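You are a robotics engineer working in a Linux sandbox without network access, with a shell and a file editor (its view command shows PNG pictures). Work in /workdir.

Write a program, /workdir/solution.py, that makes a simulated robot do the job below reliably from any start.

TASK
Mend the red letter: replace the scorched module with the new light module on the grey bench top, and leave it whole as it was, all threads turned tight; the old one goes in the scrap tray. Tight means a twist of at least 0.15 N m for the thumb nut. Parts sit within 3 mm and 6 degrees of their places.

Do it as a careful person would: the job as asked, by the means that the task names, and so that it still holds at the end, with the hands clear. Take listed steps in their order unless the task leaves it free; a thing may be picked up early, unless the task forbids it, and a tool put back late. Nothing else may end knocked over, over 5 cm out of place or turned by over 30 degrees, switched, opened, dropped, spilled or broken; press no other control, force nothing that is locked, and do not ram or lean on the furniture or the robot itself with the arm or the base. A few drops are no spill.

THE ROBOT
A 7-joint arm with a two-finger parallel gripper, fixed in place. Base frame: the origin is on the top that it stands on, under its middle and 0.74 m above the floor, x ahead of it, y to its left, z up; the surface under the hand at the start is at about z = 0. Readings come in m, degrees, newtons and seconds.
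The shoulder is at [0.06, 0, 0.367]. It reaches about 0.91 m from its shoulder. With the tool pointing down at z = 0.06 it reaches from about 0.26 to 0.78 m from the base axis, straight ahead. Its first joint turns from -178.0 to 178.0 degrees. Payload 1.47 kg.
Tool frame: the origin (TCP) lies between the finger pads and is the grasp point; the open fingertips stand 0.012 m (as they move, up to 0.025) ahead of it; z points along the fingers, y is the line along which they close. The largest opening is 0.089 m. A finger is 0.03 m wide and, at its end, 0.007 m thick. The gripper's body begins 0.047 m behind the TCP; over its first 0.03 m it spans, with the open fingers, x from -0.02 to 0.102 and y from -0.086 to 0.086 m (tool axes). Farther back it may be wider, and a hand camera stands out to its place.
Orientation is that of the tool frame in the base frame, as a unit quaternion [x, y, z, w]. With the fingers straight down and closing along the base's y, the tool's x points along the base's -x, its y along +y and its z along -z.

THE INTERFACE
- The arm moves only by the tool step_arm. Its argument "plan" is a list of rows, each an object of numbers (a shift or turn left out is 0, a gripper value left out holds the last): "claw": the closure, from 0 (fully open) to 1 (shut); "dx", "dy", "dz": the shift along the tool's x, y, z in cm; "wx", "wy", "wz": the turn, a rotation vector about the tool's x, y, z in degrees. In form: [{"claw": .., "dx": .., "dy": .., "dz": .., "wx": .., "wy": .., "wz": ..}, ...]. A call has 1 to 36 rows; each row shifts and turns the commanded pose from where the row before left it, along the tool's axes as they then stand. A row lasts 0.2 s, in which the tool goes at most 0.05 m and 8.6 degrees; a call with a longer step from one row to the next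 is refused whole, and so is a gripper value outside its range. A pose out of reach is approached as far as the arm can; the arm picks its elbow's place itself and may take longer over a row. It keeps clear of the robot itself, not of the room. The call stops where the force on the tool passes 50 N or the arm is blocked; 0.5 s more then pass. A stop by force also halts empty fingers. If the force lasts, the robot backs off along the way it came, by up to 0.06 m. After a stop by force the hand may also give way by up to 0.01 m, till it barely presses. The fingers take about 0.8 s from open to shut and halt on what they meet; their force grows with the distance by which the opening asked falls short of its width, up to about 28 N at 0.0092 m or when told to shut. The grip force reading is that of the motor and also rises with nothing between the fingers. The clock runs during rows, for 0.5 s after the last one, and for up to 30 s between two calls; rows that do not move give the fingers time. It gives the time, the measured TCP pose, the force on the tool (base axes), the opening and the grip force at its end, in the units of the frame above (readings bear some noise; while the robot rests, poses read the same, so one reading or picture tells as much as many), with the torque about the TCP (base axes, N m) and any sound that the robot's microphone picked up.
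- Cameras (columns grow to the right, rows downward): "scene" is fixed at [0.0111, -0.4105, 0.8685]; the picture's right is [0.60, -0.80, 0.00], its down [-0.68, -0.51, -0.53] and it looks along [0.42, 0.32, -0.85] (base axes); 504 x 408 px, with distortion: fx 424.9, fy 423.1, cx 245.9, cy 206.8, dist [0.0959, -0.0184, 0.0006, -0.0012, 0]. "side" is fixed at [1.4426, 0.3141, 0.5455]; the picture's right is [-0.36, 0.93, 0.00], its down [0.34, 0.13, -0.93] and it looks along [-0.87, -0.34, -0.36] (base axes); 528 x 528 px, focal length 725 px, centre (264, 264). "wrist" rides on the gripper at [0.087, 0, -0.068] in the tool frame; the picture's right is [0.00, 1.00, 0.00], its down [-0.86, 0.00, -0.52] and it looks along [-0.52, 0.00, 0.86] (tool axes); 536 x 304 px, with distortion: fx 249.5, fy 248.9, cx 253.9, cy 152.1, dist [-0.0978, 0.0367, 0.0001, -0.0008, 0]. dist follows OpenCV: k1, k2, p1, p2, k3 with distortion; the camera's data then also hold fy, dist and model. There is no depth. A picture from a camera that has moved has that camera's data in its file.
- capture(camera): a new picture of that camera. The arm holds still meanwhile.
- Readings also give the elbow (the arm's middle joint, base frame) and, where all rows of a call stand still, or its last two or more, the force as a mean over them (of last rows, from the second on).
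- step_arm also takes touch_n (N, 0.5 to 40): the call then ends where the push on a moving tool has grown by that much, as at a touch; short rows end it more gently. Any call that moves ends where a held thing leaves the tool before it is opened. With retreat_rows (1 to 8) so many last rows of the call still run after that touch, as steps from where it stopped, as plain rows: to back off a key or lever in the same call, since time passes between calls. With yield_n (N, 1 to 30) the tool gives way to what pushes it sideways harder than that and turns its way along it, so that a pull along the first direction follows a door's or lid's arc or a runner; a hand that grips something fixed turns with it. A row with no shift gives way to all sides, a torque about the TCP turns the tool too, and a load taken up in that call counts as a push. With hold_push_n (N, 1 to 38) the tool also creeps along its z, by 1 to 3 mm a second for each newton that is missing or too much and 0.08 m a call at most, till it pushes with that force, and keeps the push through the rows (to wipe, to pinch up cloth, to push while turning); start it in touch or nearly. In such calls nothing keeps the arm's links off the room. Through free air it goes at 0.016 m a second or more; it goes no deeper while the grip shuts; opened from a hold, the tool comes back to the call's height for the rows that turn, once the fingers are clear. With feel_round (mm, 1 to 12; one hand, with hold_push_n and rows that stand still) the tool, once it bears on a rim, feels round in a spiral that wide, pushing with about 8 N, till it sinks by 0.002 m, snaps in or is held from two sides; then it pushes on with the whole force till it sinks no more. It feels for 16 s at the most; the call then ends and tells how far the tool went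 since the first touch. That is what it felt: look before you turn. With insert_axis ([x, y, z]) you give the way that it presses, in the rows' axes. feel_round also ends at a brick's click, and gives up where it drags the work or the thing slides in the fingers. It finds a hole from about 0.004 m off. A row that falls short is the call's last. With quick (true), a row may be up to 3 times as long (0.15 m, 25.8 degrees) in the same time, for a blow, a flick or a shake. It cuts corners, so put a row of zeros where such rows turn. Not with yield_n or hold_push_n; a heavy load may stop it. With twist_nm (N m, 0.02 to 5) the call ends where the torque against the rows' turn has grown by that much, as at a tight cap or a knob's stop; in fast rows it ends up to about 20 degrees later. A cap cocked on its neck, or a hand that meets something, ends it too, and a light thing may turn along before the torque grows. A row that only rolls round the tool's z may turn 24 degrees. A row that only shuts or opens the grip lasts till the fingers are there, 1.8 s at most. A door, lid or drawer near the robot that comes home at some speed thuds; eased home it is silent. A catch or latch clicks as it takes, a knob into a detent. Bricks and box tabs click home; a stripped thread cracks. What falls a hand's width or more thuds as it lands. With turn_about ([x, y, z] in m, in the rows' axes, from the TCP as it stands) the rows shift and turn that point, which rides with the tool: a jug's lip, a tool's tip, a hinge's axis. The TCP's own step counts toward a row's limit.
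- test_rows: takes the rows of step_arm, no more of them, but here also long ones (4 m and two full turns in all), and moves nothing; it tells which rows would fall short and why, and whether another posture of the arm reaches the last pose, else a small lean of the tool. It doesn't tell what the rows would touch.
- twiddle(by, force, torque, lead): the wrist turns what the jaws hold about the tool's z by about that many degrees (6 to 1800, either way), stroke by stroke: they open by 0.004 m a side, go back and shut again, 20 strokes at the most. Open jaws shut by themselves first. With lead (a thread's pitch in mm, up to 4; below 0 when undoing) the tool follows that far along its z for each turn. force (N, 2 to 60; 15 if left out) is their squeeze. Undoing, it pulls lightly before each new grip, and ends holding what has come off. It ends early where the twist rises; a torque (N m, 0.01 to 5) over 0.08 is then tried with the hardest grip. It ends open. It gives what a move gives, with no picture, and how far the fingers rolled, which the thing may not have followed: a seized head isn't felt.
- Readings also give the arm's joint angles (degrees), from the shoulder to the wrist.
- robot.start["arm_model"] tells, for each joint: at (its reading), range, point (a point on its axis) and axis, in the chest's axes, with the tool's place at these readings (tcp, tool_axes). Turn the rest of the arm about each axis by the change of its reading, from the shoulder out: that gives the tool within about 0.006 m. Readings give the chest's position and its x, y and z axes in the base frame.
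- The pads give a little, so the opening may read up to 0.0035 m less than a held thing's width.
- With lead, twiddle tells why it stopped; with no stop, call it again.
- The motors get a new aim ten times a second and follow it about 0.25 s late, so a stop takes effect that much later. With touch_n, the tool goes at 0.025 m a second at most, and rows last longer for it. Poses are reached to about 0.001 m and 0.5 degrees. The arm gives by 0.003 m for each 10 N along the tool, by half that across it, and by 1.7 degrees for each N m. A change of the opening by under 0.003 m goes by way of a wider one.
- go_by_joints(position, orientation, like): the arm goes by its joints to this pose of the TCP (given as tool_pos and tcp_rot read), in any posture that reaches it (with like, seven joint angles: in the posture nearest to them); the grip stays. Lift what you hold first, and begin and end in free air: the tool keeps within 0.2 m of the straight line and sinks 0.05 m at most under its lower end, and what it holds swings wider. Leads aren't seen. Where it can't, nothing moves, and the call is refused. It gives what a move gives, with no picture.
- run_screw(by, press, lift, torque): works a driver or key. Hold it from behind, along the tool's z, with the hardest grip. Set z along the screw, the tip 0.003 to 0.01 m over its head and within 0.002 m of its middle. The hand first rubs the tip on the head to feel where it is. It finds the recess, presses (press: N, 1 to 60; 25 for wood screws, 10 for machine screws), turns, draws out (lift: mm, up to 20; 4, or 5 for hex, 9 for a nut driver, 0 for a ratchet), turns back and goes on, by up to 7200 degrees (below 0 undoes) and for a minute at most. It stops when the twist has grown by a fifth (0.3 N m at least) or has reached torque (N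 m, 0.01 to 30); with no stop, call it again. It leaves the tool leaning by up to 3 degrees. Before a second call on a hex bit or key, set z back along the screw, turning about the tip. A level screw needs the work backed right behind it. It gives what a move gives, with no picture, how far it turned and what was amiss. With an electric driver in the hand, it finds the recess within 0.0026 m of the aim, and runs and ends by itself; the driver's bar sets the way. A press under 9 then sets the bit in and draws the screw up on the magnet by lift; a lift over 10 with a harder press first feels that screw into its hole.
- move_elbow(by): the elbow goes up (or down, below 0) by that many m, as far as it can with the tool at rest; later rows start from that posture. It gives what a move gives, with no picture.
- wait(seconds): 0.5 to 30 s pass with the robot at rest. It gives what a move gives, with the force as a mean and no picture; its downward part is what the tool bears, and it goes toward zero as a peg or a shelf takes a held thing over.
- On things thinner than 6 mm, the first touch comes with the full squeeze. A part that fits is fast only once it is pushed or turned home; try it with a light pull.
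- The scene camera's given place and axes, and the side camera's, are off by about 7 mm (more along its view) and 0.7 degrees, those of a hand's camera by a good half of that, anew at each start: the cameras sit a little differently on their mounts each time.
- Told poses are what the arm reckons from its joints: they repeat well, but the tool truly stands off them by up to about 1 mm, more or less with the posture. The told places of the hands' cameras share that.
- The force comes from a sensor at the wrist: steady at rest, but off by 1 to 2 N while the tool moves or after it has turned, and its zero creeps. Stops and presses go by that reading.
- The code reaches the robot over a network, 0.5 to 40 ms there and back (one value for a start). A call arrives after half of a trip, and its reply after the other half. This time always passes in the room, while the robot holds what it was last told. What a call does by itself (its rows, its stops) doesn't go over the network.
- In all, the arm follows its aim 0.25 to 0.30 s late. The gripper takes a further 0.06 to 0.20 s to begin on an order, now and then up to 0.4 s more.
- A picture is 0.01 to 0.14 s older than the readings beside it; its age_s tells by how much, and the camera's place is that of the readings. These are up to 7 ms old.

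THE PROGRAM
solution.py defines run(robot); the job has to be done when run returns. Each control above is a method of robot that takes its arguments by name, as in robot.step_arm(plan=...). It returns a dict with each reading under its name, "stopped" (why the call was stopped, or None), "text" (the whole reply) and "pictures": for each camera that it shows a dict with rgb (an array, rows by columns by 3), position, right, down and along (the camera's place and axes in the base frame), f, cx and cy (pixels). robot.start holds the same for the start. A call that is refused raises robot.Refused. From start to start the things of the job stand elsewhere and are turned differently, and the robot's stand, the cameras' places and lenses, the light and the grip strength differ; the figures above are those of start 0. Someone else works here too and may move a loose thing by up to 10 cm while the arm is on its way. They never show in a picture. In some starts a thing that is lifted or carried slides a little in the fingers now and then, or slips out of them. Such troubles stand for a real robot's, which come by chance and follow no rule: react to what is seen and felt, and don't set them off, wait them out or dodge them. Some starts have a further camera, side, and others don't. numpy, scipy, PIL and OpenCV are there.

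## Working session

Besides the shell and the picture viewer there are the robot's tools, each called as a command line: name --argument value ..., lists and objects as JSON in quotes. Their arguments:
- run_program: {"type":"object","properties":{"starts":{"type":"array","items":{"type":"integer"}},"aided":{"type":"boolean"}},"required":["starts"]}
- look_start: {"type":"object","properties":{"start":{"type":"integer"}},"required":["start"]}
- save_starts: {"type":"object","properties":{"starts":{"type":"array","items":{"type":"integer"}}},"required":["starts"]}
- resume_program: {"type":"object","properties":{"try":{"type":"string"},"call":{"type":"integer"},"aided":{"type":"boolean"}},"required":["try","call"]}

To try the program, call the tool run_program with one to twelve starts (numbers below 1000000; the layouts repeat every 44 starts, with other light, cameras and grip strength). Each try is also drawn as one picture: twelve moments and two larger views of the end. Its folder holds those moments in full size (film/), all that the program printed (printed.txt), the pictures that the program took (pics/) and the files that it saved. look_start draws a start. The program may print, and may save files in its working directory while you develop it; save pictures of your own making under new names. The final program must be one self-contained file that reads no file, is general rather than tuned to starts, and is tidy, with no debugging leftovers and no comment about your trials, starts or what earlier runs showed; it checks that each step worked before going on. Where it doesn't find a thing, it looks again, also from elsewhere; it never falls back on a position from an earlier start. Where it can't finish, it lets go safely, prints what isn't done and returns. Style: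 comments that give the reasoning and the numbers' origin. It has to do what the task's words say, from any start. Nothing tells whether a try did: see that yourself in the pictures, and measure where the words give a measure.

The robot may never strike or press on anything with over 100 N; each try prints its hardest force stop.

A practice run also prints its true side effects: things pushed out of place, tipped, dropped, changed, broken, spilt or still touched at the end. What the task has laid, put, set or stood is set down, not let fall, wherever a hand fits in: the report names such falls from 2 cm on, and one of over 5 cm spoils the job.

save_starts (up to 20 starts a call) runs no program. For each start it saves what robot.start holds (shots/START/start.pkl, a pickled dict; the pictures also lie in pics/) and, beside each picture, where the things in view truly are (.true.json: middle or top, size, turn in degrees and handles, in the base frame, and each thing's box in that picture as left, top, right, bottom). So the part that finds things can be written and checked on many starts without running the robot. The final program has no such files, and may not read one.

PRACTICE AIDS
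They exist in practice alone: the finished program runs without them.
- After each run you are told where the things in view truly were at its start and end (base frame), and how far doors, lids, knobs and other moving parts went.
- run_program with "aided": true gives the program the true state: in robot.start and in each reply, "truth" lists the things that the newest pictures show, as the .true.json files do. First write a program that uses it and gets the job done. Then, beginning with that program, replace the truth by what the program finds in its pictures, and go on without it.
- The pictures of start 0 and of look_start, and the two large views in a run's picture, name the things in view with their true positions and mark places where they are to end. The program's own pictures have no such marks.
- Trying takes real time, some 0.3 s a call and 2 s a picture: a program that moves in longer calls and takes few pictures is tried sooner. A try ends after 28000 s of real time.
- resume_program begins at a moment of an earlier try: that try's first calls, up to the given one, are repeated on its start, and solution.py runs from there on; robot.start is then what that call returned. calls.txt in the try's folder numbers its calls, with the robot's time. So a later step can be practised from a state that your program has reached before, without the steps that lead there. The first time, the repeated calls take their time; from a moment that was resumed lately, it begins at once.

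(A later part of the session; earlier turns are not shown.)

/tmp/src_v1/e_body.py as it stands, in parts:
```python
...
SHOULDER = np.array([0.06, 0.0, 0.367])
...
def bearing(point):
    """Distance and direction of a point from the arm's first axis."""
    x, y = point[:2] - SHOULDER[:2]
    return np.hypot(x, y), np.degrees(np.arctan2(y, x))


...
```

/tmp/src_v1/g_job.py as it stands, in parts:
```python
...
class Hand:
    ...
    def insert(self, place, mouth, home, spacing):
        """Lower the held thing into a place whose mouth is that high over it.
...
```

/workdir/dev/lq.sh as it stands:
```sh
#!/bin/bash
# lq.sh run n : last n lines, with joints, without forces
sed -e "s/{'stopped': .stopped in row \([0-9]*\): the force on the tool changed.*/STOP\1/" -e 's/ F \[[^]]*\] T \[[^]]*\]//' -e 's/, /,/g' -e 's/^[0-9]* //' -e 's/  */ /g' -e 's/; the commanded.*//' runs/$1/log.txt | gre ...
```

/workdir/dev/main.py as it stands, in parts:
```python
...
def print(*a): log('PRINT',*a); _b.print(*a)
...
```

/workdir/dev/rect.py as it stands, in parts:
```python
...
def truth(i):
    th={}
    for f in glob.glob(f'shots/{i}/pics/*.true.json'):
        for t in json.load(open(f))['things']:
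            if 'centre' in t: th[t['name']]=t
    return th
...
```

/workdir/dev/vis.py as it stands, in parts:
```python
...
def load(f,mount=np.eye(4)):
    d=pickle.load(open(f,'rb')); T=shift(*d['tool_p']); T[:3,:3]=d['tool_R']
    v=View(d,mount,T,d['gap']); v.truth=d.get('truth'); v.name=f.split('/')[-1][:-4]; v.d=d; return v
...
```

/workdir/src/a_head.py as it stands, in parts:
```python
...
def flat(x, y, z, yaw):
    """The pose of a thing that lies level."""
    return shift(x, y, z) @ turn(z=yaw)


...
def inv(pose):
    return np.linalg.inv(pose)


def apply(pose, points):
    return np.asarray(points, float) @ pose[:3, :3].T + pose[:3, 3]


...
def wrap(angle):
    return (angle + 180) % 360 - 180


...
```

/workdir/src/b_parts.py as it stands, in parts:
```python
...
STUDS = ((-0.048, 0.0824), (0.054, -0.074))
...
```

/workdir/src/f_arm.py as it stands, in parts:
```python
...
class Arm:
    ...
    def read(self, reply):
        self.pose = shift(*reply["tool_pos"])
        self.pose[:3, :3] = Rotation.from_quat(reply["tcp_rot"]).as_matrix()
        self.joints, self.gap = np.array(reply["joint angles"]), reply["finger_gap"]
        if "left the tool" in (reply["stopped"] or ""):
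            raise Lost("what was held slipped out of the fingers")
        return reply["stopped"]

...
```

```bash
cd /workdir && for s in 44 67; do echo "=== $s"; dev/lq.sh 014_start$s 28; done
```

```text
=== 44
#113 step n=27 t256 (240.4 -190.4 68.8 y89.5 t0.3) g22.8/28 q [10,47,-70,151,-99,-44,-39] 
>> check_hold
#115 step n=3 t258 (241.5 -192.0 66.1 y90.3 t0.4) g22.8/28 q [9,47,-69,151,-98,-44,-41] 
#116 step touch_n=3 n=7 t260 (240.8 -193.0 41.4 y90.4 t0.5) g22.8/28 q [4,49,-63,151,-91,-43,-47] 
#117 step touch_n=2 n=12 t261 (241.3 -193.0 38.2 y90.4 t0.5) g22.8/27 q [3,50,-62,151,-90,-43,-48] STOP6
>> release letter(306.1 -165.5 -0.0 y-179.7 t0.0)
#118 step n=1 t262 (241.2 -193.0 38.1 y90.4 t0.5) g36.9/0 q [3,50,-62,151,-90,-43,-48] 
#119 step n=5 t264 (240.3 -193.1 78.4 y90.4 t0.5) g36.9/0 q [10,46,-71,150,-102,-44,-38] 
>> take_off_shell
>> take_overview
 plan_rows n3 cost 0.14 worst 0.00 opt 0 0.0s
#121 step n=17 t268 (306.7 -165.5 339.3 y-169.2 t0.4) g36.9/0 q [55,26,-109,121,-154,-70,-77] 
 plan_rows n3 cost 0.83 worst 0.00 opt 2 0.1s
#123 step n=16 t272 (247.9 -126.7 339.5 y-78.9 t0.2) g36.9/0 q [95,25,-143,134,-164,-67,-158] 
 plan_rows n3 cost 34.02 worst 28.76 opt 1 0.1s
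 plan_joints cost 1.42 worst 0.00 opt 0 h 0.17 [ 8. -44. -34. 145. -23. 75. -22.] 0.0s
 plan_joints cost 1.42 worst 0.00 opt 0 h 0.32 [ 8. -44. -34. 145. -23. 75. -22.] 0.0s
#125 step n=4 t273 (259.5 -134.1 339.7 y-78.9 t0.2) g36.9/0 q [94,22,-140,131,-165,-67,-156] 
REFUSED go_by_joints it found no way there; nothing moved
 plan_joints cost 1.42 worst 0.00 opt 0 h 0.22 [ 8. -44. -34. 145. -23. 75. -22.] 0.1s
#126 step n=4 t275 (259.4 -134.1 339.7 y-78.9 t0.2) g36.9/0 q [94,22,-140,131,-165,-67,-156] 
REFUSED go_by_joints it found no way there; nothing moved
 plan_joints cost 1.42 worst 0.00 opt 0 h 0.27 [ 8. -44. -34. 145. -23. 75. -22.] 0.0s
#127 step n=4 t276 (259.4 -134.1 339.7 y-78.9 t0.2) g36.9/0 q [94,22,-140,131,-165,-67,-156] 
REFUSED go_by_joints it found no way there; nothing moved
>> let_go
#128 step n=1 t277 (259.4 -134.1 339.7 y-78.9 t0.2) g50.7/0 q [94,22,-140,131,-165,-67,-156] 
#129 step n=5 t279 (259.4 -134.4 379.6 y-78.9 t0.3) g50.7/0 q [95,23,-143,126,-166,-73,-156] 
=== 67
>> take_off_shell
>> take_overview
 plan_rows n3 cost 16.55 worst 12.03 opt 1 0.1s
 plan_joints cost 1.50 worst 0.00 opt 0 h 0.17 [-151. 45. 116. 127. 140. -80. 7.] 0.1s
 plan_joints cost 2.05 worst 0.14 opt 0 h 0.32 [-70. -39. 0. 148. 0. 70. 135.] 0.1s
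#127 step n=8 t281 (91.7 -288.4 169.9 y-60.1 t0.3) g36.8/0 q [-149,29,80,138,138,-45,-157] 
#128 go_b t285 (156.6 -264.5 340.4 y154.9 t0.3) g36.8/0 q [-151,46,116,128,139,-80,8] 
#129 step n=5 t286 (156.7 -264.2 339.2 y155.0 t0.3) g36.8/0 q [-151,46,116,128,139,-80,8] 
 plan_rows n3 cost 22.54 worst 16.05 opt 2 0.0s
 plan_joints cost 1.27 worst 0.00 opt 0 h 0.17 [-151. 45. 116. 127. 140. -80. -83.] 0.1s
 plan_joints cost 1.27 worst 0.00 opt 0 h 0.32 [-151. 45. 116. 127. 140. -80. -83.] 0.1s
#131 step n=4 t288 (156.7 -264.2 339.2 y155.0 t0.3) g36.8/0 q [-151,46,116,128,139,-80,8] 
#132 go_b t290 (156.4 -264.5 339.9 y-114.7 t0.1) g36.8/0 q [-150,48,117,128,138,-81,-81] 
#133 step n=5 t292 (156.5 -264.4 339.9 y-114.7 t0.1) g36.8/0 q [-150,48,117,128,138,-81,-81] 
 plan_rows n3 cost 17.77 worst 12.22 opt 1 0.1s
 plan_joints cost 1.46 worst 0.00 opt 0 h 0.17 [-70. -39. 0. 148. 0. 70. -45.] 0.1s
 plan_joints cost 1.46 worst 0.00 opt 0 h 0.32 [-70. -39. 0. 148. 0. 70. -45.] 0.1s
#135 step n=4 t294 (156.5 -264.4 339.9 y-114.7 t0.1) g36.8/0 q [-150,48,117,128,138,-81,-81] 
REFUSED go_by_joints it found no way there; nothing moved
 plan_joints cost 1.46 worst 0.00 opt 0 h 0.22 [-70. -39. 0. 148. 0. 70. -45.] 0.1s
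#136 step n=4 t295 (156.5 -264.4 339.9 y-114.7 t0.1) g36.8/0 q [-150,48,117,128,138,-81,-81] 
REFUSED go_by_joints it found no way there; nothing moved
 plan_joints cost 1.46 worst 0.00 opt 0 h 0.27 [-70. -39. 0. 148. 0. 70. -45.] 0.1s
#137 step n=4 t296 (156.5 -264.4 339.9 y-114.7 t0.1) g36.8/0 q [-150,48,117,128,138,-81,-81] 
REFUSED go_by_joints it found no way there; nothing moved
>> let_go
#138 step n=1 t297 (156.5 -264.3 339.9 y-115.0 t0.0) g50.8/0 q [-150,48,116,128,138,-82,-80] 
#139 step n=5 t299 (156.9 -264.5 379.9 y-115.0 t0.0) g50.8/0 q [-149,48,120,122,140,-87,-81] 
```

```bash
cd /workdir && for s in 45 87; do echo "=== $s"; dev/lq.sh 014_start$s 45; done
```

```text
=== 45
#175 step n=1 t361 (406.0 -96.0 43.2 y90.8 t0.4) g17.9/28 q [-12,22,-2,150,5,8,-110] 
#177 step n=10 t363 (406.4 -95.8 83.3 y90.8 t0.4) g17.9/28 q [-10,13,-4,151,3,16,-108] 
>> set_down scrap tray(633.8 -114.2 -0.0 y6.2 t0.0)
>> bring scrap tray(633.8 -114.2 -0.0 y6.2 t0.0)
 plan_rows n12 cost 0.08 worst 0.00 opt 0 0.2s
#178 step n=11 t366 (632.8 -115.1 64.5 y96.8 t0.3) g17.9/28 q [-9,44,-2,100,3,36,-110] 
>> check_hold
#180 step n=3 t367 (631.8 -110.5 68.7 y96.8 t0.5) g17.9/27 q [-8,44,-3,100,2,37,-109] 
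#181 step touch_n=3 n=7 t369 (632.0 -109.9 42.0 y97.3 t0.5) g17.9/28 q [-9,47,-2,98,2,35,-109] 
#182 step touch_n=2 n=12 t372 (632.6 -110.1 34.5 y97.3 t0.5) g17.9/28 q [-9,48,-2,98,2,34,-109] STOP10
>> release scrap tray(633.2 -114.3 -0.0 y6.1 t0.0)
#183 step n=1 t373 (632.5 -110.0 34.4 y97.3 t0.5) g31.9/0 q [-9,48,-2,98,2,34,-109] 
#184 step n=5 t375 (632.8 -109.7 74.4 y97.3 t0.5) g31.9/0 q [-9,43,-2,100,2,38,-109] 
>> fit_new_module
>> find_on_bench light moduleNone
>> bench_views
 plan_rows n24 cost 0.65 worst 0.00 opt 19 0.3s
#186 step n=18 t383 (110.9 -284.7 151.7 y7.3 t0.3) g31.9/0 q [-47,-16,-37,165,-20,30,-73] 
>> transfer light module(92.2 -157.5 -0.0 y16.2 t0.0)
>> fetch light module(92.2 -157.5 -0.0 y16.2 t0.0)
>> pick light module(92.2 -157.5 -0.0 y16.2 t0.0)
>> grasp light module(92.2 -157.5 -0.0 y16.2 t0.0)
 plan_rows n2 cost 33.55 worst 30.34 opt 0 0.0s
 plan_joints cost 38.36 worst 31.68 opt 0 h 0.17 [ -21. 12. -75. 167. -132. -15. 20.] 0.1s
 plan_joints cost 36.72 worst 31.83 opt 0 h 0.32 [ -21. 12. -75. 167. -132. -15. 20.] 0.1s
 plan_joints cost 38.10 worst 31.69 opt 0 h 0.22 [ -21. 12. -75. 167. -132. -15. 20.] 0.1s
 plan_joints cost 37.28 worst 31.86 opt 0 h 0.27 [ -21. 12. -75. 167. -132. -15. 20.] 0.1s
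>> pick light module(92.2 -157.5 -0.0 y16.2 t0.0)
>> grasp light module(92.2 -157.5 -0.0 y16.2 t0.0)
 plan_rows n144 cost 1.19 worst 0.01 opt 108 0.9s
#188 step n=21 t389 (101.9 -188.1 58.2 y-73.9 t40.2) g31.9/0 q [-45,25,-28,148,15,52,-14] 
#189 step n=1 t390 (101.9 -188.1 58.1 y-73.9 t40.2) g50.1/0 q [-45,25,-28,148,15,52,-14] 
#191 step n=3 t392 (101.5 -186.3 54.7 y-72.3 t40.0) g50.1/0 q [-44,26,-27,148,14,50,-14] 
#192 step touch_n=4 n=9 t394 (94.5 -165.0 27.5 y-72.1 t40.1) g50.1/0 q [-46,30,-24,150,18,44,-17] 
#193 step n=1 t395 (94.9 -165.4 28.5 y-72.3 t40.1) g36.1/28 q [-46,30,-24,150,18,44,-17] 
#195 step n=11 t398 (94.5 -164.7 68.3 y-72.3 t40.1) g36.1/27 q [-42,20,-30,153,12,50,-12] 
>> stand_in_the_open light module(93.2 -161.4 39.8 y15.3 t0.1)
>> set_down
>> bring
 plan_rows n63 cost 0.67 worst 0.00 opt 7 0.5s
#196 step n=18 t402 (116.1 -323.3 105.6 y-107.0 t34.6) g36.1/28 q [-111,25,23,129,3,61,19] {'stopped': 'stopped in row 11: the arm was blocked (hand on something outside)
>> let_go
#197 step touch_n=3 n=22 t404 (115.3 -323.0 86.2 y-107.0 t34.6) g36.1/28 q [-110,28,22,128,2,58,19] {'stopped': 'stopped in row 7: the arm was blocked (hand on something outside)
#198 step n=1 t405 (115.3 -322.9 86.2 y-107.0 t34.6) g50.1/0 q [-110,28,22,129,2,58,19] {'hardest press of base,trunk or arm so far': '49 N','stops so far': 2}
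#199 step n=5 t406 (114.6 -313.1 97.7 y-106.9 t37.4) g50.1/0 q [-109,27,22,128,2,62,18] {'stopped': 'stopped in row 4: the arm was blocked (hand on something outside)
=== 87
#191 step n=3 t378 (497.4 -299.0 64.0 y53.9 t0.2) g18.0/28 q [-22,38,-13,113,15,31,-98] 
#192 step touch_n=3 n=7 t380 (498.2 -298.4 39.5 y54.0 t0.5) g18.0/28 q [-22,41,-11,113,16,27,-99] 
#193 step touch_n=2 n=12 t382 (498.4 -298.5 34.5 y54.0 t0.5) g18.0/28 q [-23,42,-11,112,16,27,-99] STOP7
>> release scrap tray(498.5 -298.9 -0.0 y143.9 t0.0)
#194 step n=1 t383 (498.3 -298.5 34.4 y54.0 t0.5) g32.0/0 q [-23,42,-11,112,16,27,-99] 
#195 step n=5 t385 (498.0 -298.2 74.4 y54.0 t0.5) g32.0/0 q [-21,36,-13,114,14,31,-98] 
>> fit_new_module
>> find_on_bench light moduleNone
>> bench_views
 plan_rows n24 cost 0.42 worst 0.01 opt 3 0.3s
#197 step n=36 t397 (65.3 -275.9 143.5 y138.1 t0.0) g32.0/0 q [29,35,-106,164,56,42,94] 
#198 step n=8 t399 (32.4 -237.9 149.2 y98.8 t0.1) g32.0/0 q [30,47,-111,170,61,52,123] 
>> transfer light module(42.5 -152.0 -0.0 y-178.7 t0.0)
>> fetch light module(42.5 -152.0 -0.0 y-178.7 t0.0)
>> pick light module(42.5 -152.0 -0.0 y-178.7 t0.0)
>> grasp light module(42.5 -152.0 -0.0 y-178.7 t0.0)
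 plan_rows n2 cost 35.13 worst 32.03 opt 1 0.1s
 plan_joints cost 36.81 worst 31.68 opt 1 h 0.17 [ -25. 31. -92. 175. -100. -31. -17.] 0.1s
 plan_joints cost 35.55 worst 31.68 opt 1 h 0.32 [ -25. 31. -92. 175. -100. -31. -17.] 0.1s
 plan_joints cost 36.34 worst 31.68 opt 1 h 0.22 [ -25. 31. -92. 175. -100. -31. -17.] 0.1s
 plan_joints cost 35.90 worst 31.68 opt 1 h 0.27 [ -25. 31. -92. 175. -100. -31. -17.] 0.1s
>> pick light module(42.5 -152.0 -0.0 y-178.7 t0.0)
>> grasp light module(42.5 -152.0 -0.0 y-178.7 t0.0)
 plan_rows n137 cost 2.11 worst 1.11 opt 106 0.9s
 plan_joints cost 2.87 worst 0.30 opt 36 h 0.17 [-11. 55. -84. 137. 38. 89. -43.] 1.6s
 plan_joints cost 2.37 worst 0.00 opt 36 h 0.32 [-44. -13. -46. 129. -8. 100. 5.] 2.0s
#200 step n=10 t406 (42.3 -172.3 64.0 y91.6 t28.2) g32.0/0 q [-8,41,-68,159,54,54,136] 
#201 step n=1 t407 (42.7 -172.5 63.9 y91.4 t28.3) g50.0/0 q [-8,41,-68,159,53,54,137] 
#203 step n=3 t408 (42.5 -170.9 59.8 y91.5 t27.9) g50.0/0 q [-10,41,-67,159,55,53,136] 
#204 step touch_n=4 n=9 t411 (42.2 -154.7 28.6 y91.6 t28.0) g50.0/0 q [-16,44,-56,159,64,49,131] 
#205 step n=1 t412 (41.9 -154.6 28.8 y91.6 t28.0) g36.0/28 q [-16,44,-56,159,64,49,131] 
#207 step n=10 t414 (42.5 -155.1 68.8 y91.3 t28.2) g36.0/28 q [-4,39,-71,162,53,53,137] 
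>> stand_in_the_open light module(42.8 -152.9 40.0 y-178.6 t0.4)
>> set_down
>> bring
 plan_rows n72 cost 0.60 worst 0.01 opt 9 0.5s
#208 step n=10 t416 (42.7 -155.0 80.7 y91.3 t28.2) g36.0/27 q [0,38,-77,163,50,55,139] {'out of reach,approached as far as the arm can': "row 1 (row 1: the arm would meet the robot's body; short b
 plan_joints cost 1.61 worst 0.00 opt 11 h 0.22 [ 18. 24. -104. 144. -1. 57. 119.] 1.5s
#209 step n=12 t418 (42.7 -155.2 80.6 y91.3 t28.2) g36.0/27 q [0,38,-77,163,50,55,139] {'out of reach,approached as far as the arm can': "row 1 (row 1: the arm would meet the robot's body; short b
 plan_joints cost 1.61 worst 0.00 opt 11 h 0.27 [ 26. 29. -114. 140. 1. 65. 114.] 2.0s
#210 step n=14 t421 (42.7 -155.2 80.6 y91.3 t28.2) g36.0/28 q [0,38,-77,163,50,55,139] {'out of reach,approached as far as the arm can': "row 1 (row 1: the arm would meet the robot's body; short b
>> let_go
#211 step touch_n=3 n=16 t424 (42.2 -155.6 28.9 y91.4 t28.3) g36.0/28 q [-16,44,-56,159,63,49,132] STOP16
#212 step n=1 t425 (42.1 -155.6 28.8 y91.4 t28.3) g50.0/0 q [-16,44,-56,159,63,49,132] 
#213 step n=5 t427 (42.7 -174.2 64.2 y91.3 t27.9) g50.0/0 q [-9,40,-68,159,53,54,137] 
```

```bash
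cd /workdir && ls runs/014_start45 | head -20; ls runs/014_start45/film; ls runs | grep 014; grep -n "blocked\|out of reach" runs/014_start45/log.txt runs/014_start87/log.txt | cut -c1-500
```

```text
calls.txt
film
film.png
log.txt
mount.pkl
pics
printed.txt
s_0003.pkl
s_0006.pkl
s_0008.pkl
s_0010.pkl
s_0012.pkl
s_0014.pkl
s_0016.pkl
s_0018.pkl
s_0020.pkl
s_0022.pkl
s_0024.pkl
s_0026.pkl
s_0028.pkl
00_0s.png
01_28s.png
02_48s.png
03_73s.png
04_98s.png
05_117s.png
06_152s.png
07_180s.png
08_227s.png
09_285s.png
10_334s.png
11_406s.png
014_start15
014_start42
014_start44
014_start45
014_start46
014_start51
014_start66
014_start67
014_start72
014_start75
014_start8
014_start87
runs/014_start45/log.txt:412:717 #196 step n=18 t402 (116.1 -323.3 105.6 y-107.0 t34.6) F [0.0, 0.4, -0.3] T [-0.02, -0.05, 0.0] g36.1/28 q [-111, 25, 23, 129, 3, 61, 19] {'stopped': 'stopped in row 11: the arm was blocked (hand on something outside); the commanded pose is now the
runs/014_start45/log.txt:413:717 PRINT Stopped, because the arm was stopped (stopped in row 11: the arm was blocked (hand on something outside); the commanded pose is now the measured one). Not done: fit the new module; put back the reflector plate; put back the shell; screw the first thumb nut tight; screw the second thumb nut tight; check the finished letter.
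runs/014_start45/log.txt:415:718 #197 step touch_n=3 n=22 t404 (115.3 -323.0 86.2 y-107.0 t34.6) F [-0.3, 0.0, -0.2] T [0.01, -0.05, -0.02] g36.1/28 q [-110, 28, 22, 128, 2, 58, 19] {'stopped': 'stopped in row 7: the arm was blocked (hand on something outside); the commanded pose is now the 
runs/014_start45/log.txt:417:720 #199 step n=5 t406 (114.6 -313.1 97.7 y-106.9 t37.4) F [-0.5, 0.0, 0.4] T [-0.03, -0.05, -0.04] g50.1/0 q [-109, 27, 22, 128, 2, 62, 18] {'stopped': 'stopped in row 4: the arm was blocked (hand on something outside); the commanded pose is now the 
runs/014_start45/log.txt:418:720 PRINT The hand couldn't be drawn back, because the arm was stopped (stopped in row 4: the arm was blocked (hand on something outside); the commanded pose is now the measured one).
runs/014_start87/log.txt:454:747 #208 step n=10 t416 (42.7 -155.0 80.7 y91.3 t28.2) F [0.3, -0.3, -0.2] T [0.06, 0.04, 0.02] g36.0/27 q [0, 38, -77, 163, 50, 55, 139] {'out of reach, approached as far as the arm can': "row 1 (row 1: the arm would meet the robot's body; short b
runs/014_start87/log.txt:456:751 #209 step n=12 t418 (42.7 -155.2 80.6 y91.3 t28.2) F [0.1, -0.3, 0.0] T [0.02, 0.01, 0.01] g36.0/27 q [0, 38, -77, 163, 50, 55, 139] {'out of reach, approached as far as the arm can': "row 1 (row 1: the arm would meet the robot's body; short b
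runs/014_start87/log.txt:458:755 #210 step n=14 t421 (42.7 -155.2 80.6 y91.3 t28.2) F [0.2, -0.2, -0.1] T [0.01, 0.03, 0.01] g36.0/28 q [0, 38, -77, 163, 50, 55, 139] {'out of reach, approached as far as the arm can': "row 1 (row 1: the arm would meet the robot's body; short b
```

View /workdir/runs/014_start45/film.png

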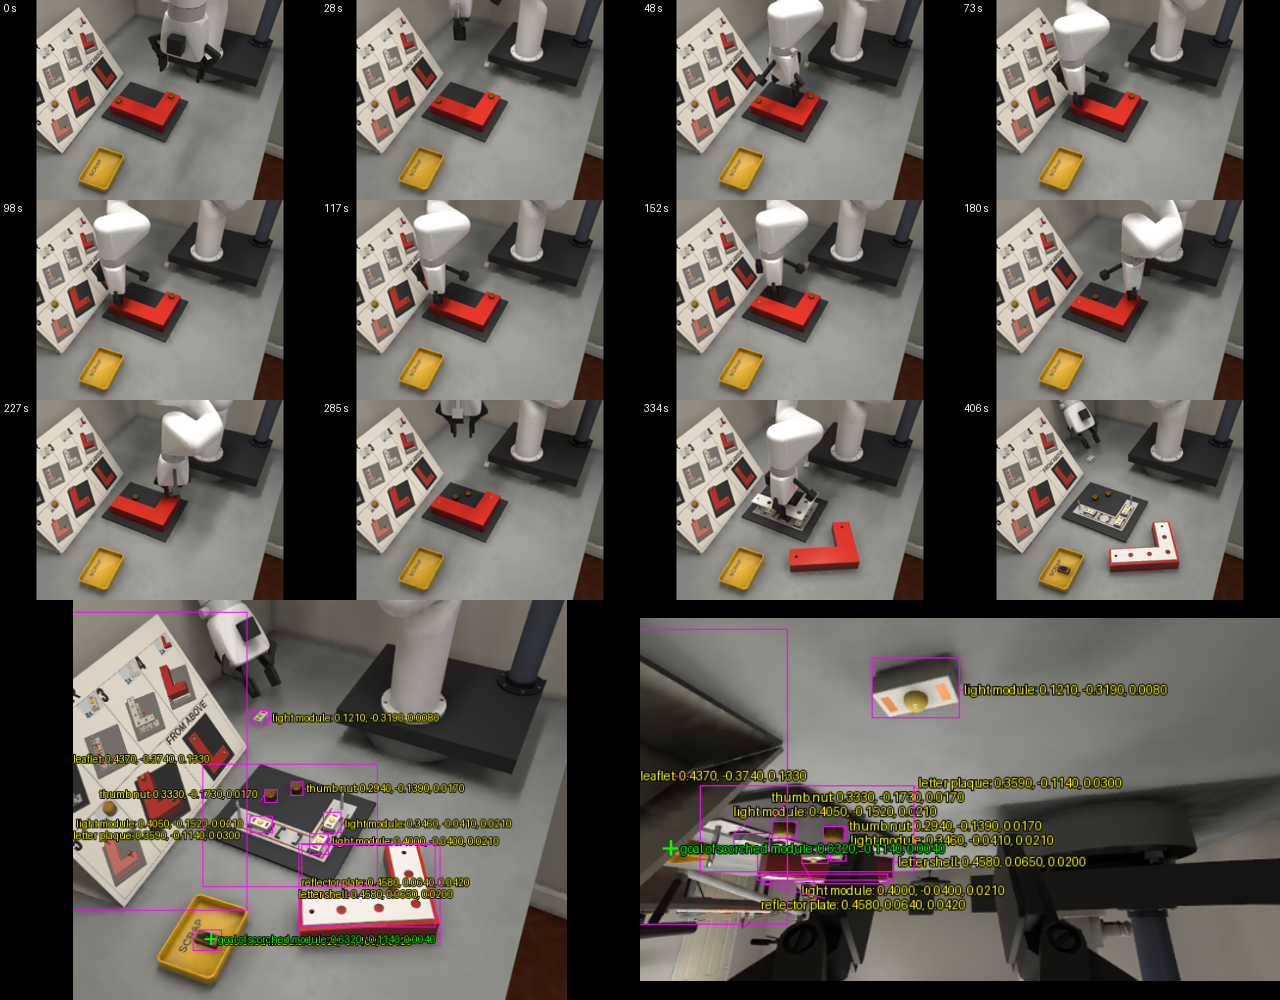

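```bash
cd /workdir && for s in 72 51 46; do echo "=== $s"; dev/lq.sh 014_start$s 16; done; python dev/view.py dev/m.png 2 1 runs/014_start72/film/11_*.png runs/014_start51/film/11_*.png; cat dev/view.py
```

```text
=== 72
 plan_rows n36 cost 32.20 worst 30.38 opt 12 0.2s
 plan_joints cost 8.99 worst 3.86 opt 4 h 0.17 [-95. 12. 87. 146. 160. -36. -21.] 0.4s
 plan_joints cost 7.96 worst 3.90 opt 4 h 0.32 [-129. 27. 131. 135. 158. -65. -15.] 0.6s
#79 step n=11 t180 (267.6 -122.2 319.8 y150.5 t0.5) g36.8/0 q [-140,80,135,152,-45,99,-130] 
REFUSED go_by_joints it found no way there; nothing moved
 plan_joints cost 8.33 worst 3.89 opt 4 h 0.22 [-120. 17. 114. 143. 158. -46. -19.] 0.5s
#80 step n=4 t182 (267.6 -122.2 319.7 y150.5 t0.5) g36.8/0 q [-140,80,135,152,-45,99,-130] 
REFUSED go_by_joints it found no way there; nothing moved
 plan_joints cost 8.15 worst 3.90 opt 4 h 0.27 [-127. 23. 125. 140. 157. -56. -16.] 0.5s
#81 step n=4 t184 (267.6 -122.2 319.7 y150.5 t0.5) g36.8/0 q [-140,80,135,152,-45,99,-130] 
#82 go_b t190 (290.5 -66.0 270.2 y-150.7 t0.1) g36.8/0 q [-122,26,122,140,154,-58,-11] 
#83 step n=13 t193 (201.9 -40.4 117.6 y-150.6 t0.1) g36.8/0 q [-140,5,129,164,168,-20,-28] 
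#85 step n=3 t194 (202.3 -40.3 116.8 y-150.6 t0.1) g36.8/0 q [-139,5,128,164,168,-19,-29] {'stopped': "stopped in row 2: the arm was blocked (arm near the robot's body)
>> let_go
#86 step n=1 t195 (202.3 -40.2 116.8 y-150.6 t0.1) g50.8/0 q [-138,5,128,164,168,-19,-29] {'stops so far': 1}
#87 step n=5 t197 (202.0 -40.3 156.5 y-150.6 t0.0) g50.8/0 q [-142,19,139,165,156,-32,-11] {'stops so far': 1}
=== 51
>> transfer light module(211.1 90.5 -0.0 y148.0 t0.0)
>> fetch light module(211.1 90.5 -0.0 y148.0 t0.0)
>> pick light module(211.1 90.5 -0.0 y148.0 t0.0)
>> grasp light module(211.1 90.5 -0.0 y148.0 t0.0)
 plan_rows n2 cost 37.29 worst 32.70 opt 0 0.0s
 plan_joints cost 5.54 worst 3.25 opt 1 h 0.17 [-50. 21. 94. 148. 145. -39. -75.] 0.1s
 plan_joints cost 3.28 worst 1.63 opt 1 h 0.32 [-55. 52. 123. 138. 138. -80. -57.] 0.1s
#187 step n=12 t379 (308.2 146.5 320.2 y30.6 t0.1) g32.0/0 q [39,-37,-8,150,-5,67,5] 
REFUSED go_by_joints it found no way there; nothing moved
 plan_joints cost 3.19 worst 1.52 opt 1 h 0.22 [-52. 48. 109. 149. 128. -64. -53.] 0.1s
#188 step n=4 t381 (308.1 146.4 320.0 y30.6 t0.2) g32.0/0 q [39,-37,-8,150,-5,67,5] 
#189 go_b t386 (265.7 123.6 219.6 y-32.0 t0.0) g32.0/0 q [-52,49,109,149,128,-64,-53] 
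#190 step n=12 t389 (214.6 92.2 112.5 y-32.0 t0.1) g32.0/0 q [-42,13,86,161,145,-22,-71] {'stopped': "stopped in row 10: the arm was blocked (arm near the robot's body)
>> let_go
#191 step n=1 t390 (214.6 92.1 112.4 y-32.0 t0.1) g46.1/0 q [-42,13,86,161,145,-22,-71] {'stops so far': 1}
#192 step n=5 t392 (215.0 92.6 152.9 y-32.0 t0.1) g46.1/0 q [-72,18,116,160,148,-33,-75] {'stops so far': 1}
=== 46
>> unscrew thumb nut(201.7 -90.4 50.0 y179.9 t0.0)
>> grasp thumb nut(201.7 -90.4 50.0 y179.9 t0.0)
 plan_rows n36 cost 31.98 worst 30.10 opt 6 0.2s
 plan_joints cost 4.39 worst 1.91 opt 0 h 0.17 [-113. 18. 92. 147. 150. -38. 3.] 0.4s
 plan_joints cost 2.35 worst 0.62 opt 3 h 0.32 [-120. 50. 123. 138. 139. -79. -4.] 0.6s
#73 step n=11 t164 (255.0 -163.0 320.8 y150.6 t0.4) g37.3/0 q [16,-64,-41,152,-36,85,-153] 
REFUSED go_by_joints it found no way there; nothing moved
 plan_joints cost 2.35 worst 0.62 opt 3 h 0.22 [-116. 47. 109. 148. 129. -63. 0.] 0.6s
#74 step n=4 t166 (255.0 -163.0 320.7 y150.6 t0.4) g37.3/0 q [16,-64,-41,152,-36,85,-153] 
REFUSED go_by_joints it found no way there; nothing moved
 plan_joints cost 2.35 worst 0.62 opt 3 h 0.27 [-119. 49. 117. 144. 135. -71. -2.] 0.6s
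#75 step n=4 t168 (255.0 -163.0 320.7 y150.6 t0.4) g37.3/0 q [16,-64,-41,152,-36,85,-153] 
REFUSED go_by_joints it found no way there; nothing moved
>> let_go
#76 step n=1 t169 (255.0 -163.0 320.7 y150.6 t0.4) g51.1/0 q [16,-64,-41,152,-36,85,-153] 
#77 step n=5 t170 (255.1 -163.0 360.5 y150.6 t0.4) g51.1/0 q [17,-63,-37,146,-33,90,-153] 
import pickle,sys,numpy as np,cv2,glob
# view.py out cols scale files...
out,cols,sc=sys.argv[1],int(sys.argv[2]),float(sys.argv[3])
ims=[]
for f in sys.argv[4:]:
    im=pickle.load(open(f,'rb'))['rgb'][...,::-1] if f.endswith('pkl') else cv2.imread(f)
    im=cv2.resize(np.ascontiguousarray(im),None,fx=sc,fy=sc,interpolation=cv2.INTER_CUBIC if sc>1 else cv2.INTER_AREA)
    cv2.putText(im,'/'.join(f.split('/')[-2:])[:-4],(3,12),0,0.42,(0,255,0),1)
    ims.append(im)
h=max(i.shape[0] for i in ims); w=max(i.shape[1] for i in ims)
ims=[cv2.copyMakeBorder(i,0,h-i.shape[0],0,w-i.shape[1],0) for i in ims]
while len(ims)%cols: ims.append(ims[0]*0)
cv2.imwrite(out,np.vstack([np.hstack(ims[k:k+cols]) for k in range(0,len(ims),cols)]))
```

View /workdir/dev/m.png

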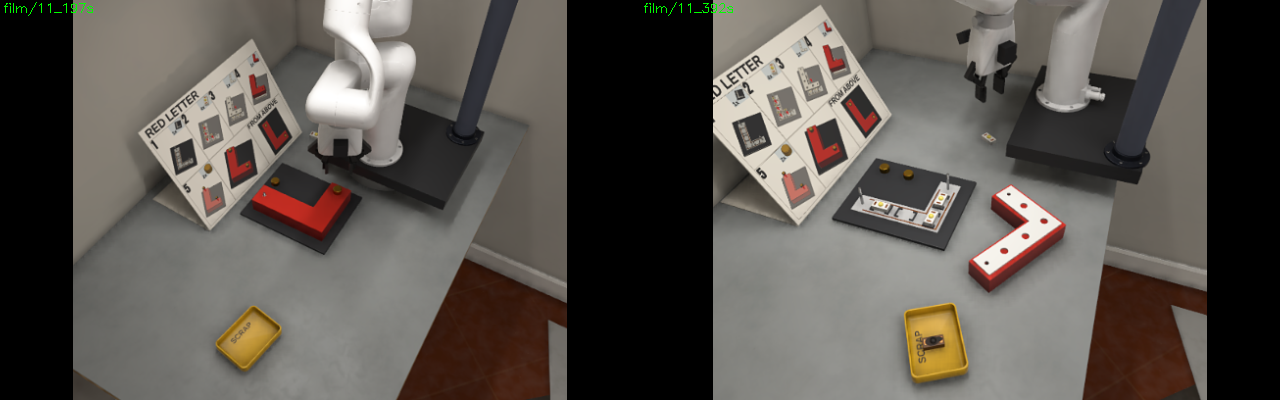

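```bash
cd /workdir && cat dev/balls.py dev/vis.py dev/q7.py dev/rect.py; cat dev/main.py | tail -5; python - <<'E'
import pickle,numpy as np
s=pickle.load(open('shots/28/start.pkl','rb'))
print(s['arm_model']); print([k for k in s]); print(s['pictures'].keys())
E
```

```text
exec(open('/workdir/dev/vis.py').read())
ims=[]
for i,cam in ((0,'side'),(24,'scene'),(7,'scene'),(34,'scene'),(33,'scene'),(8,'side')):
    s=pickle.load(open(f'shots/{i}/start.pkl','rb')); b=Body(s); v=View(s['pictures'][cam])
    m,r=b.balls(np.array([s['joint angles']])); im=cv2.resize(v.rgb.astype(np.uint8),None,fx=1.25,fy=1.25)
    for p,rr in zip(m[0],r):
        cv2.circle(im,tuple((v.project(p)*1.25).astype(int)),int(1.25*rr*v.focal[0]/((p-v.eye)@v.pose[:3,2])),(0,255,0),1)
    lo,hi=STAND.boxes[0]; sh=Shape(0.01).block(rectangle((lo[0],hi[0]),(lo[1],hi[1])),lo[2],hi[2]).ring(0,0,0,PEDESTAL_RADIUS,60).post(*MAST,MAST_RADIUS,0.1,0.6,40).post(0.06,0,COLUMN_RADIUS,0.1,0.37,20)
    for p in v.project(sh.edges(v.eye)[0]): cv2.circle(im,tuple((p*1.25).astype(int)),1,(255,255,0),-1)
    ims.append(im)
mont(ims,3)
q=np.array([[-26.9,7.3,2.9,149.4,-0.8,23.3,-23.2]]); T=b.forward(q)[0][0]
for k in range(6):
    T=T@turn(z=24); q,e=b.follow(q,T[None],4)
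    if k%2: print(q)
import pickle,glob,json,sys,time
PIXEL_ORIGIN=0.5
for f in sorted(glob.glob('/workdir/src/[a-y]_*.py')): exec(compile(open(f).read(),f,'exec'))
np.set_printoptions(precision=2,suppress=True,linewidth=170)
def load(f,mount=np.eye(4)):
    d=pickle.load(open(f,'rb')); T=shift(*d['tool_p']); T[:3,:3]=d['tool_R']
    v=View(d,mount,T,d['gap']); v.truth=d.get('truth'); v.name=f.split('/')[-1][:-4]; v.d=d; return v
def tp(v,name,k=0):
    t=[t for t in v.truth if t['name']==name and 'centre' in t][k]
    return flat(t['centre'][0],t['centre'][1],t['foot_top_z'][0],t['yaw'])
def ps(T): return '(%.1f %.1f %.1f yaw %.2f tilt %.2f)'%(*(T[:3,3]*1000),yaw_of(T),tilt_of(T))
def draw(v,items,sc=2,crop=None):
    im=cv2.resize(v.rgb.astype(np.uint8),None,fx=sc,fy=sc,interpolation=cv2.INTER_CUBIC); allp=[]
    for it in items:
        pts,sl,m=v.match(it[0],it[1],2,it[2] if len(it)>2 else ())
        if not len(pts): continue
        for p,e in zip((v.project(pts)+.5)*sc-.5,m):
            cv2.circle(im,(int(round(p[0])),int(round(p[1]))),1,(0,255,0) if abs(e)<0.8 else (0,120,255),-1); allp.append(p)
    if crop and allp:
        c=np.mean(allp,0); im=cv2.getRectSubPix(im,(crop,crop),(float(int(c[0]))+.5,float(int(c[1]))+.5))
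    cv2.putText(im,getattr(v,'name',''),(3,12),0,0.45,(255,255,0),1)
    return im
def mont(ims,cols,out='/workdir/dev/m.png'):
    h=max(i.shape[0] for i in ims); w=max(i.shape[1] for i in ims)
    ims=[cv2.copyMakeBorder(i,0,h-i.shape[0],0,w-i.shape[1],0) for i in ims]
    while len(ims)%cols: ims.append(ims[0]*0)
    cv2.imwrite(out,np.vstack([np.hstack(ims[k:k+cols]) for k in range(0,len(ims),cols)])[...,::-1])
exec(open('/workdir/dev/vis.py').read())
b=Body(pickle.load(open('shots/0/start.pkl','rb')))
rng=np.random.default_rng(0); hand=hand_balls(0.036); room=lambda p:p[...,2]+1
for P in ((0.252,-0.091,0.078),(0.202,-0.091,0.078),(0.202,-0.041,0.078),(0.145,-0.191,0.043)):
    r,az=bearing(np.array(P)); G=down(*P,az if P[2]>0.05 else 0)
    seeds=np.column_stack([az+rng.uniform(-130,130,600),rng.uniform(-60,70,600),rng.uniform(-130,130,600),np.full(600,150),rng.uniform(-170,170,600),rng.uniform(-60,70,600),rng.uniform(-170,170,600)])
    q,e=b.follow(seeds,np.repeat(G[None],600,0),30); q=wrap(q[e<1e-4]); q[:,3]%=360
    s=b.strain(q,hand,room); t,pts,ax=b.forward(q); sv=np.linalg.svd(joint_effects(t,pts,ax))[1][:,-1]
    w1,_,q1=b.trace(q,[line(G,G@turn(z=90))]*len(q),hand,room); w2,_,q2=b.trace(q,[line(G,G@turn(z=-90))]*len(q),hand,room); w3,_,q3=b.trace(q,[line(G,at_height(G,0.17),0.01)]*len(q),hand,room)
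    print(P,'r %.3f az %.0f'%(r,az)); shown=[]
    for i in np.argsort(s+w1+w2+w3+0.002*abs(q[:,2])):
        if all(abs(q[i]-o).max()>40 for o in shown) and len(shown)<6: shown.append(q[i]); print('  ',np.round(q[i]),'s %.1f sv %.0f elbow'%(s[i],sv[i]*1e3),pts[i,3],'roll %.1f %.1f up %.1f'%(w1[i],w2[i],w3[i]),np.round(q1[i]-q2[i]))
import pickle,json,glob,sys,numpy as np,cv2
def truth(i):
    th={}
    for f in glob.glob(f'shots/{i}/pics/*.true.json'):
        for t in json.load(open(f))['things']:
            if 'centre' in t: th[t['name']]=t
    return th
def proj(c,P):
    q=(P-c['position'])@np.array([c['right'],c['down'],c['along']]).T
    z=np.maximum(q[...,2],1e-3); x=q[...,0]/z; y=q[...,1]/z
    k1,k2,p1,p2,k3=c.get('dist',np.zeros(5)); r=x*x+y*y; g=1+k1*r+k2*r*r
    u=c['f']*(x*g+2*p1*x*y+p2*(r+2*x*x))+c['cx']; v=c.get('fy',c['f'])*(y*g+p1*(r+2*y*y)+2*p2*x*y)+c['cy']
    u=np.where(r>2.5,-9,u)
    return np.stack([u,v],-1)
if __name__=='__main__':
    ims=[]
    for i,cam,z,fr in [(0,'side',0,1),(19,'side',0,1),(19,'wrist',0,1),(43,'side',0,1),(36,'side',0,1),(34,'scene',0,1),(7,'scene',0,1),(0,'wrist',0,1),(43,'side',0.1,0)]:
        s=pickle.load(open(f'shots/{i}/start.pkl','rb')); t=truth(i)['letter shell']; a=np.radians(t['yaw'])*fr
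        X,Y=np.meshgrid(np.arange(-0.7,0.6,0.002),np.arange(0.5,-0.5,-0.002))
        P=np.stack([t['centre'][0]*fr+X*np.cos(a)-Y*np.sin(a),t['centre'][1]*fr+X*np.sin(a)+Y*np.cos(a),X*0+z],-1)
        c=s['pictures'][cam]; uv=proj(c,P).astype(np.float32)
        im=cv2.remap(c['rgb'],uv[...,0],uv[...,1],1)
        im[::50,::5]=(0,255,0); im[::5,::50]=(0,255,0); im[250]=255; im[:,350]=255
        ims.append(im)
    cv2.imwrite('dev/m.png',np.vstack([np.hstack(ims[k:k+3]) for k in (0,3,6)])[...,::-1])
Eyes.find_loose=_fl2
def run(robot):
    try: _run(globals().get('Spy2',Spy)(robot))
    except Exception: log(_tb.format_exc()); _b.print(_tb.format_exc()[-300:])
    log('END')
{'at': [-47.83, -14.96, 5.74, 133.99, 1.69, 60.9, 136.9], 'range': [[-175.0, 175.0], [-116.0, 118.0], [-175.0, 175.0], [-3.0, 181.0], [-175.0, 175.0], [-95.0, 178.0], [-175.0, 175.0]], 'point': [[0.06, 0.0, 0.0], [0.06, 0.0, 0.0], [0.0092, 0.056, 0.2831], [0.047, 0.0222, 0.2966], [0.2946, -0.2064, 0.1978], [0.2946, -0.2064, 0.1978], [0.3501, -0.2583, 0.1008]], 'axis': [[0.0, 0.0, 1.0], [0.7412, 0.6713, 0.0], [-0.1733, 0.1913, 0.9661], [0.6725, 0.7396, -0.0258], [0.638, -0.5971, -0.4862], [0.6833, 0.7301, 0.0], [0.0001, -0.0001, -1.0]], 'slides': [False, False, False, False, False, False, False], 'tcp': [0.3501, -0.2584, -0.049], 'tool_axes': [[-1.0, 0.0001, -0.0001], [0.0001, 1.0, -0.0001], [0.0001, -0.0001, -1.0]]}
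['stopped', 'text', 'clock', 'tool_pos', 'tcp_rot', 'ft_force', 'wrist_torque', 'finger_gap', 'finger_force', 'joint angles', 'elbow', 'chest position', 'chest axes', 'pictures', 'arm_model']
dict_keys(['scene', 'wrist', 'side'])
```

```bash
cd /workdir && cat > dev/list3.py <<'E'
exec(open('/workdir/dev/vis.py').read())
sys.path.insert(0,'dev'); from rect import truth
for i in range(44):
    t=truth(i); s=pickle.load(open(f'shots/{i}/start.pkl','rb'))
    sh=t['letter shell']; L=flat(*sh['centre'][:2],0,sh['yaw'])
    f=lambda n:'(%4.0f %4.0f)'%tuple(1e3*np.array(t[n]['centre'][:2])) if n in t else '(   ?    ?)'
    g=lambda n:'(%4.0f %4.0f)'%tuple(1e3*apply(inv(L),t[n]['centre'])[:2]) if n in t else '(   ?    ?)'
    rB=bearing(apply(L,(*STUDS[1],0)))[0]; rA=bearing(apply(L,(*STUDS[0],0)))[0]
    m=t.get('light module')
    print('%2d L%s y%4.0f rA%3.0f rB%3.0f mod%s r%3.0f y%4.0f inL%s trayL%s r%3.0f leafL%s y%3.0f robotL(%4.0f %4.0f) %s'%(i,f('letter shell'),sh['yaw'],rA*1e3,rB*1e3,f('light module'),1e3*bearing(np.array(m['centre']))[0] if m else 0,m['yaw'] if m else 0,g('light module'),g('scrap tray'),1e3*bearing(np.array(t['scrap tray']['centre']))[0] if 'scrap tray' in t else 0,g('leaflet'),wrap(t['leaflet']['yaw']-sh['yaw']) if 'leaflet' in t else 0,*(1e3*apply(inv(L),SHOULDER)[:2]),'S' if 'side' in s['pictures'] else ''))
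E
python dev/list3.py
```

```text
 0 L( 306 -165) y 180 rA384 rB212 mod(  39 -155) r156 y  50 inL( 267  -10) trayL(-354  -76) r607 leafL( -57  261) y  0 robotL( 246 -165) S
 1 L( 356 -115) y 180 rA397 rB245 mod(  91 -156) r159 y  16 inL( 265   41) trayL(-276   -1) r583 leafL(   ?    ?) y  0 robotL( 296 -115) S
 2 L( 256 -165) y 180 rA347 rB169 mod( 302   87) r257 y -16 inL( -46 -252) trayL(-218    5) r448 leafL(  25  258) y  0 robotL( 196 -165) S
 3 L( 256 -265) y 180 rA425 rB238 mod(  11 -341) r345 y -80 inL( 245   76) trayL(-292   16) r563 leafL(-113  258) y -3 robotL( 196 -265) S
 4 L( 256 -215) y 180 rA385 rB200 mod(  18 -304) r307 y 167 inL( 238   89) trayL(-257   21) r511 leafL(   ?    ?) y  0 robotL( 196 -215) S
 5 L( 206 -265) y 180 rA398 rB212 mod(  -8 -287) r295 y 179 inL( 214   22) trayL(-285 -132) r451 leafL(  34  262) y -2 robotL( 146 -265) S
 6 L( 256 -215) y-180 rA385 rB200 mod(  62 -262) r262 y 119 inL( 194   47) trayL(-298  -33) r526 leafL( -33  249) y  3 robotL( 196 -215) S
 7 L( 315  356) y -90 rA526 rB352 mod( 210   91) r175 y -32 inL( 265 -105) trayL(   ?    ?) r  0 leafL(  73  270) y -2 robotL( 356 -255) S
 8 L( 315  356) y -90 rA526 rB352 mod( 255  148) r245 y -89 inL( 208  -60) trayL(-208    8) r622 leafL( -18  282) y  1 robotL( 356 -255) S
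 9 L( 315  356) y -90 rA526 rB352 mod( 293  139) r271 y-155 inL( 217  -22) trayL(-250  -23) r649 leafL(   ?    ?) y  0 robotL( 356 -255) S
10 L( 206 -315) y 180 rA442 rB258 mod(   1 -393) r397 y  91 inL( 205   78) trayL(-266 -165) r438 leafL(   ?    ?) y  0 robotL( 146 -315) S
11 L( 306 -165) y 180 rA384 rB212 mod(  58 -167) r167 y  -7 inL( 248    2) trayL(   ?    ?) r  0 leafL(  32  260) y -6 robotL( 246 -165) S
12 L( 256 -265) y 180 rA425 rB238 mod(  -6 -225) r234 y 122 inL( 262  -40) trayL(   ?    ?) r  0 leafL( -23  251) y  4 robotL( 196 -265) S
13 L( 306 -215) y 180 rA418 rB238 mod( 118 -265) r271 y -50 inL( 188   50) trayL(-311   87) r634 leafL(-119  273) y  1 robotL( 246 -215) S
14 L( 306 -315) y 180 rA494 rB308 mod(  55 -315) r315 y-174 inL( 251    0) trayL(-272   33) r624 leafL( -99  243) y -1 robotL( 246 -315) S
15 L( 474   29) y-135 rA506 rB326 mod( 346 -130) r314 y-143 inL( 203   22) trayL(   ?    ?) r  0 leafL(  46  261) y -1 robotL( 313 -272) S
16 L( 306 -265) y 180 rA455 rB271 mod( 142 -290) r301 y  37 inL( 164   25) trayL(-348 -146) r606 leafL(   ?    ?) y  0 robotL( 246 -265) S
17 L( 206 -265) y 180 rA398 rB212 mod(  54 -282) r282 y-138 inL( 152   17) trayL(-282   74) r546 leafL(  95  259) y -5 robotL( 146 -265) S
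18 L( 306 -315) y-180 rA494 rB308 mod( 425  -49) r368 y   5 inL(-119 -266) trayL(-283 -153) r553 leafL(  53  252) y  3 robotL( 246 -315) S
19 L( 206 -315) y 180 rA442 rB258 mod( -12 -158) r174 y 169 inL( 218 -157) trayL(-229   10) r496 leafL(   ?    ?) y  0 robotL( 146 -315) S
20 L( 315  356) y -90 rA526 rB352 mod( 257  187) r272 y -54 inL( 169  -58) trayL(   ?    ?) r  0 leafL(   9  277) y -1 robotL( 356 -255) S
21 L( 256 -265) y 180 rA425 rB238 mod(  52 -292) r292 y-138 inL( 204   27) trayL(-311 -157) r518 leafL(   ?    ?) y  0 robotL( 196 -265) S
22 L( 256 -165) y 180 rA347 rB169 mod(  89 -243) r245 y -25 inL( 167   78) trayL(-252  -27) r469 leafL(   ?    ?) y  0 robotL( 196 -165) S
23 L( 156 -265) y 180 rA376 rB196 mod( -24 -250) r264 y  39 inL( 180  -15) trayL(   ?    ?) r  0 leafL( -24  271) y -1 robotL(  96 -265) S
24 L( 256 -215) y 180 rA385 rB200 mod( -11 -225) r236 y-152 inL( 267   10) trayL(-263  -43) r490 leafL(   ?    ?) y  0 robotL( 196 -215) S
25 L( 206 -265) y 180 rA398 rB212 mod(  45 -212) r213 y -71 inL( 161  -53) trayL(-224   55) r489 leafL(  16  262) y  3 robotL( 146 -265) S
26 L( 256 -315) y-180 rA466 rB280 mod(  42 -283) r284 y   0 inL( 214  -32) trayL(   ?    ?) r  0 leafL(   3  262) y -2 robotL( 196 -315) S
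27 L( 306 -215) y 180 rA418 rB238 mod( 381   28) r322 y -35 inL( -75 -243) trayL(-270 -103) r528 leafL(   ?    ?) y  0 robotL( 246 -215) S
28 L( 256 -115) y 180 rA314 rB148 mod(  14 -212) r217 y -85 inL( 242   97) trayL(   ?    ?) r  0 leafL(  30  246) y -2 robotL( 196 -115) S
29 L( 306 -215) y 180 rA418 rB238 mod( 152 -242) r259 y -46 inL( 154   27) trayL(   ?    ?) r  0 leafL(  15  283) y -1 robotL( 246 -215) S
30 L( 156 -315) y 180 rA423 rB245 mod( -38 -383) r395 y 175 inL( 194   68) trayL(-287 -156) r415 leafL(   1  253) y  3 robotL(  96 -315) S
31 L( 256 -165) y 180 rA347 rB169 mod(   2 -204) r212 y -10 inL( 254   39) trayL(   ?    ?) r  0 leafL(  -0  247) y -2 robotL( 196 -165) S
32 L( 256 -215) y 180 rA385 rB200 mod( 308   45) r252 y -79 inL( -52 -260) trayL(-244  -79) r461 leafL(   ?    ?) y  0 robotL( 196 -215) S
33 L( 306 -215) y-180 rA418 rB238 mod(  63 -204) r204 y-135 inL( 243  -11) trayL(-351 -132) r603 leafL(   ?    ?) y  0 robotL( 246 -215) S
34 L( 444  315) y   0 rA520 rB500 mod( 624  295) r636 y   8 inL( 180  -20) trayL(   ?    ?) r  0 leafL(   ?    ?) y  0 robotL(-384 -315) S
35 L( 206 -265) y 180 rA398 rB212 mod(  62 -256) r256 y 143 inL( 144   -9) trayL(-369  -51) r558 leafL(   2  258) y  3 robotL( 146 -265) S
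36 L( 474   29) y-135 rA506 rB326 mod( 282  -11) r222 y-147 inL( 164 -107) trayL(   ?    ?) r  0 leafL( -69  257) y -2 robotL( 313 -272) S
37 L( 315  356) y -90 rA526 rB352 mod( 281  189) r291 y -82 inL( 167  -34) trayL(   ?    ?) r  0 leafL(  17  250) y  2 robotL( 356 -255) S
38 L( 256 -215) y 180 rA385 rB200 mod(  45 -177) r178 y -49 inL( 211  -38) trayL(   ?    ?) r  0 leafL(  54  250) y  1 robotL( 196 -215) S
39 L( 306 -165) y 180 rA384 rB212 mod( 164 -259) r279 y  95 inL( 142   94) trayL(-321   33) r601 leafL( -84  264) y -2 robotL( 246 -165) S
40 L( 256 -265) y 180 rA425 rB238 mod(  33 -335) r336 y 170 inL( 223   70) trayL(-309   51) r596 leafL(  93  255) y  4 robotL( 196 -265) S
41 L( 256 -315) y 180 rA466 rB280 mod(  91 -326) r327 y  86 inL( 165   11) trayL(-226   52) r559 leafL(   ?    ?) y  0 robotL( 196 -315) S
42 L( 306 -265) y 180 rA455 rB271 mod( 338  -77) r288 y -11 inL( -32 -188) trayL(-199 -171) r455 leafL(  24  261) y -1 robotL( 246 -265) S
43 L( 206 -265) y 180 rA398 rB212 mod(  42 -153) r154 y-179 inL( 164 -112) trayL(   ?    ?) r  0 leafL( -45  247) y -3 robotL( 146 -265) S
```

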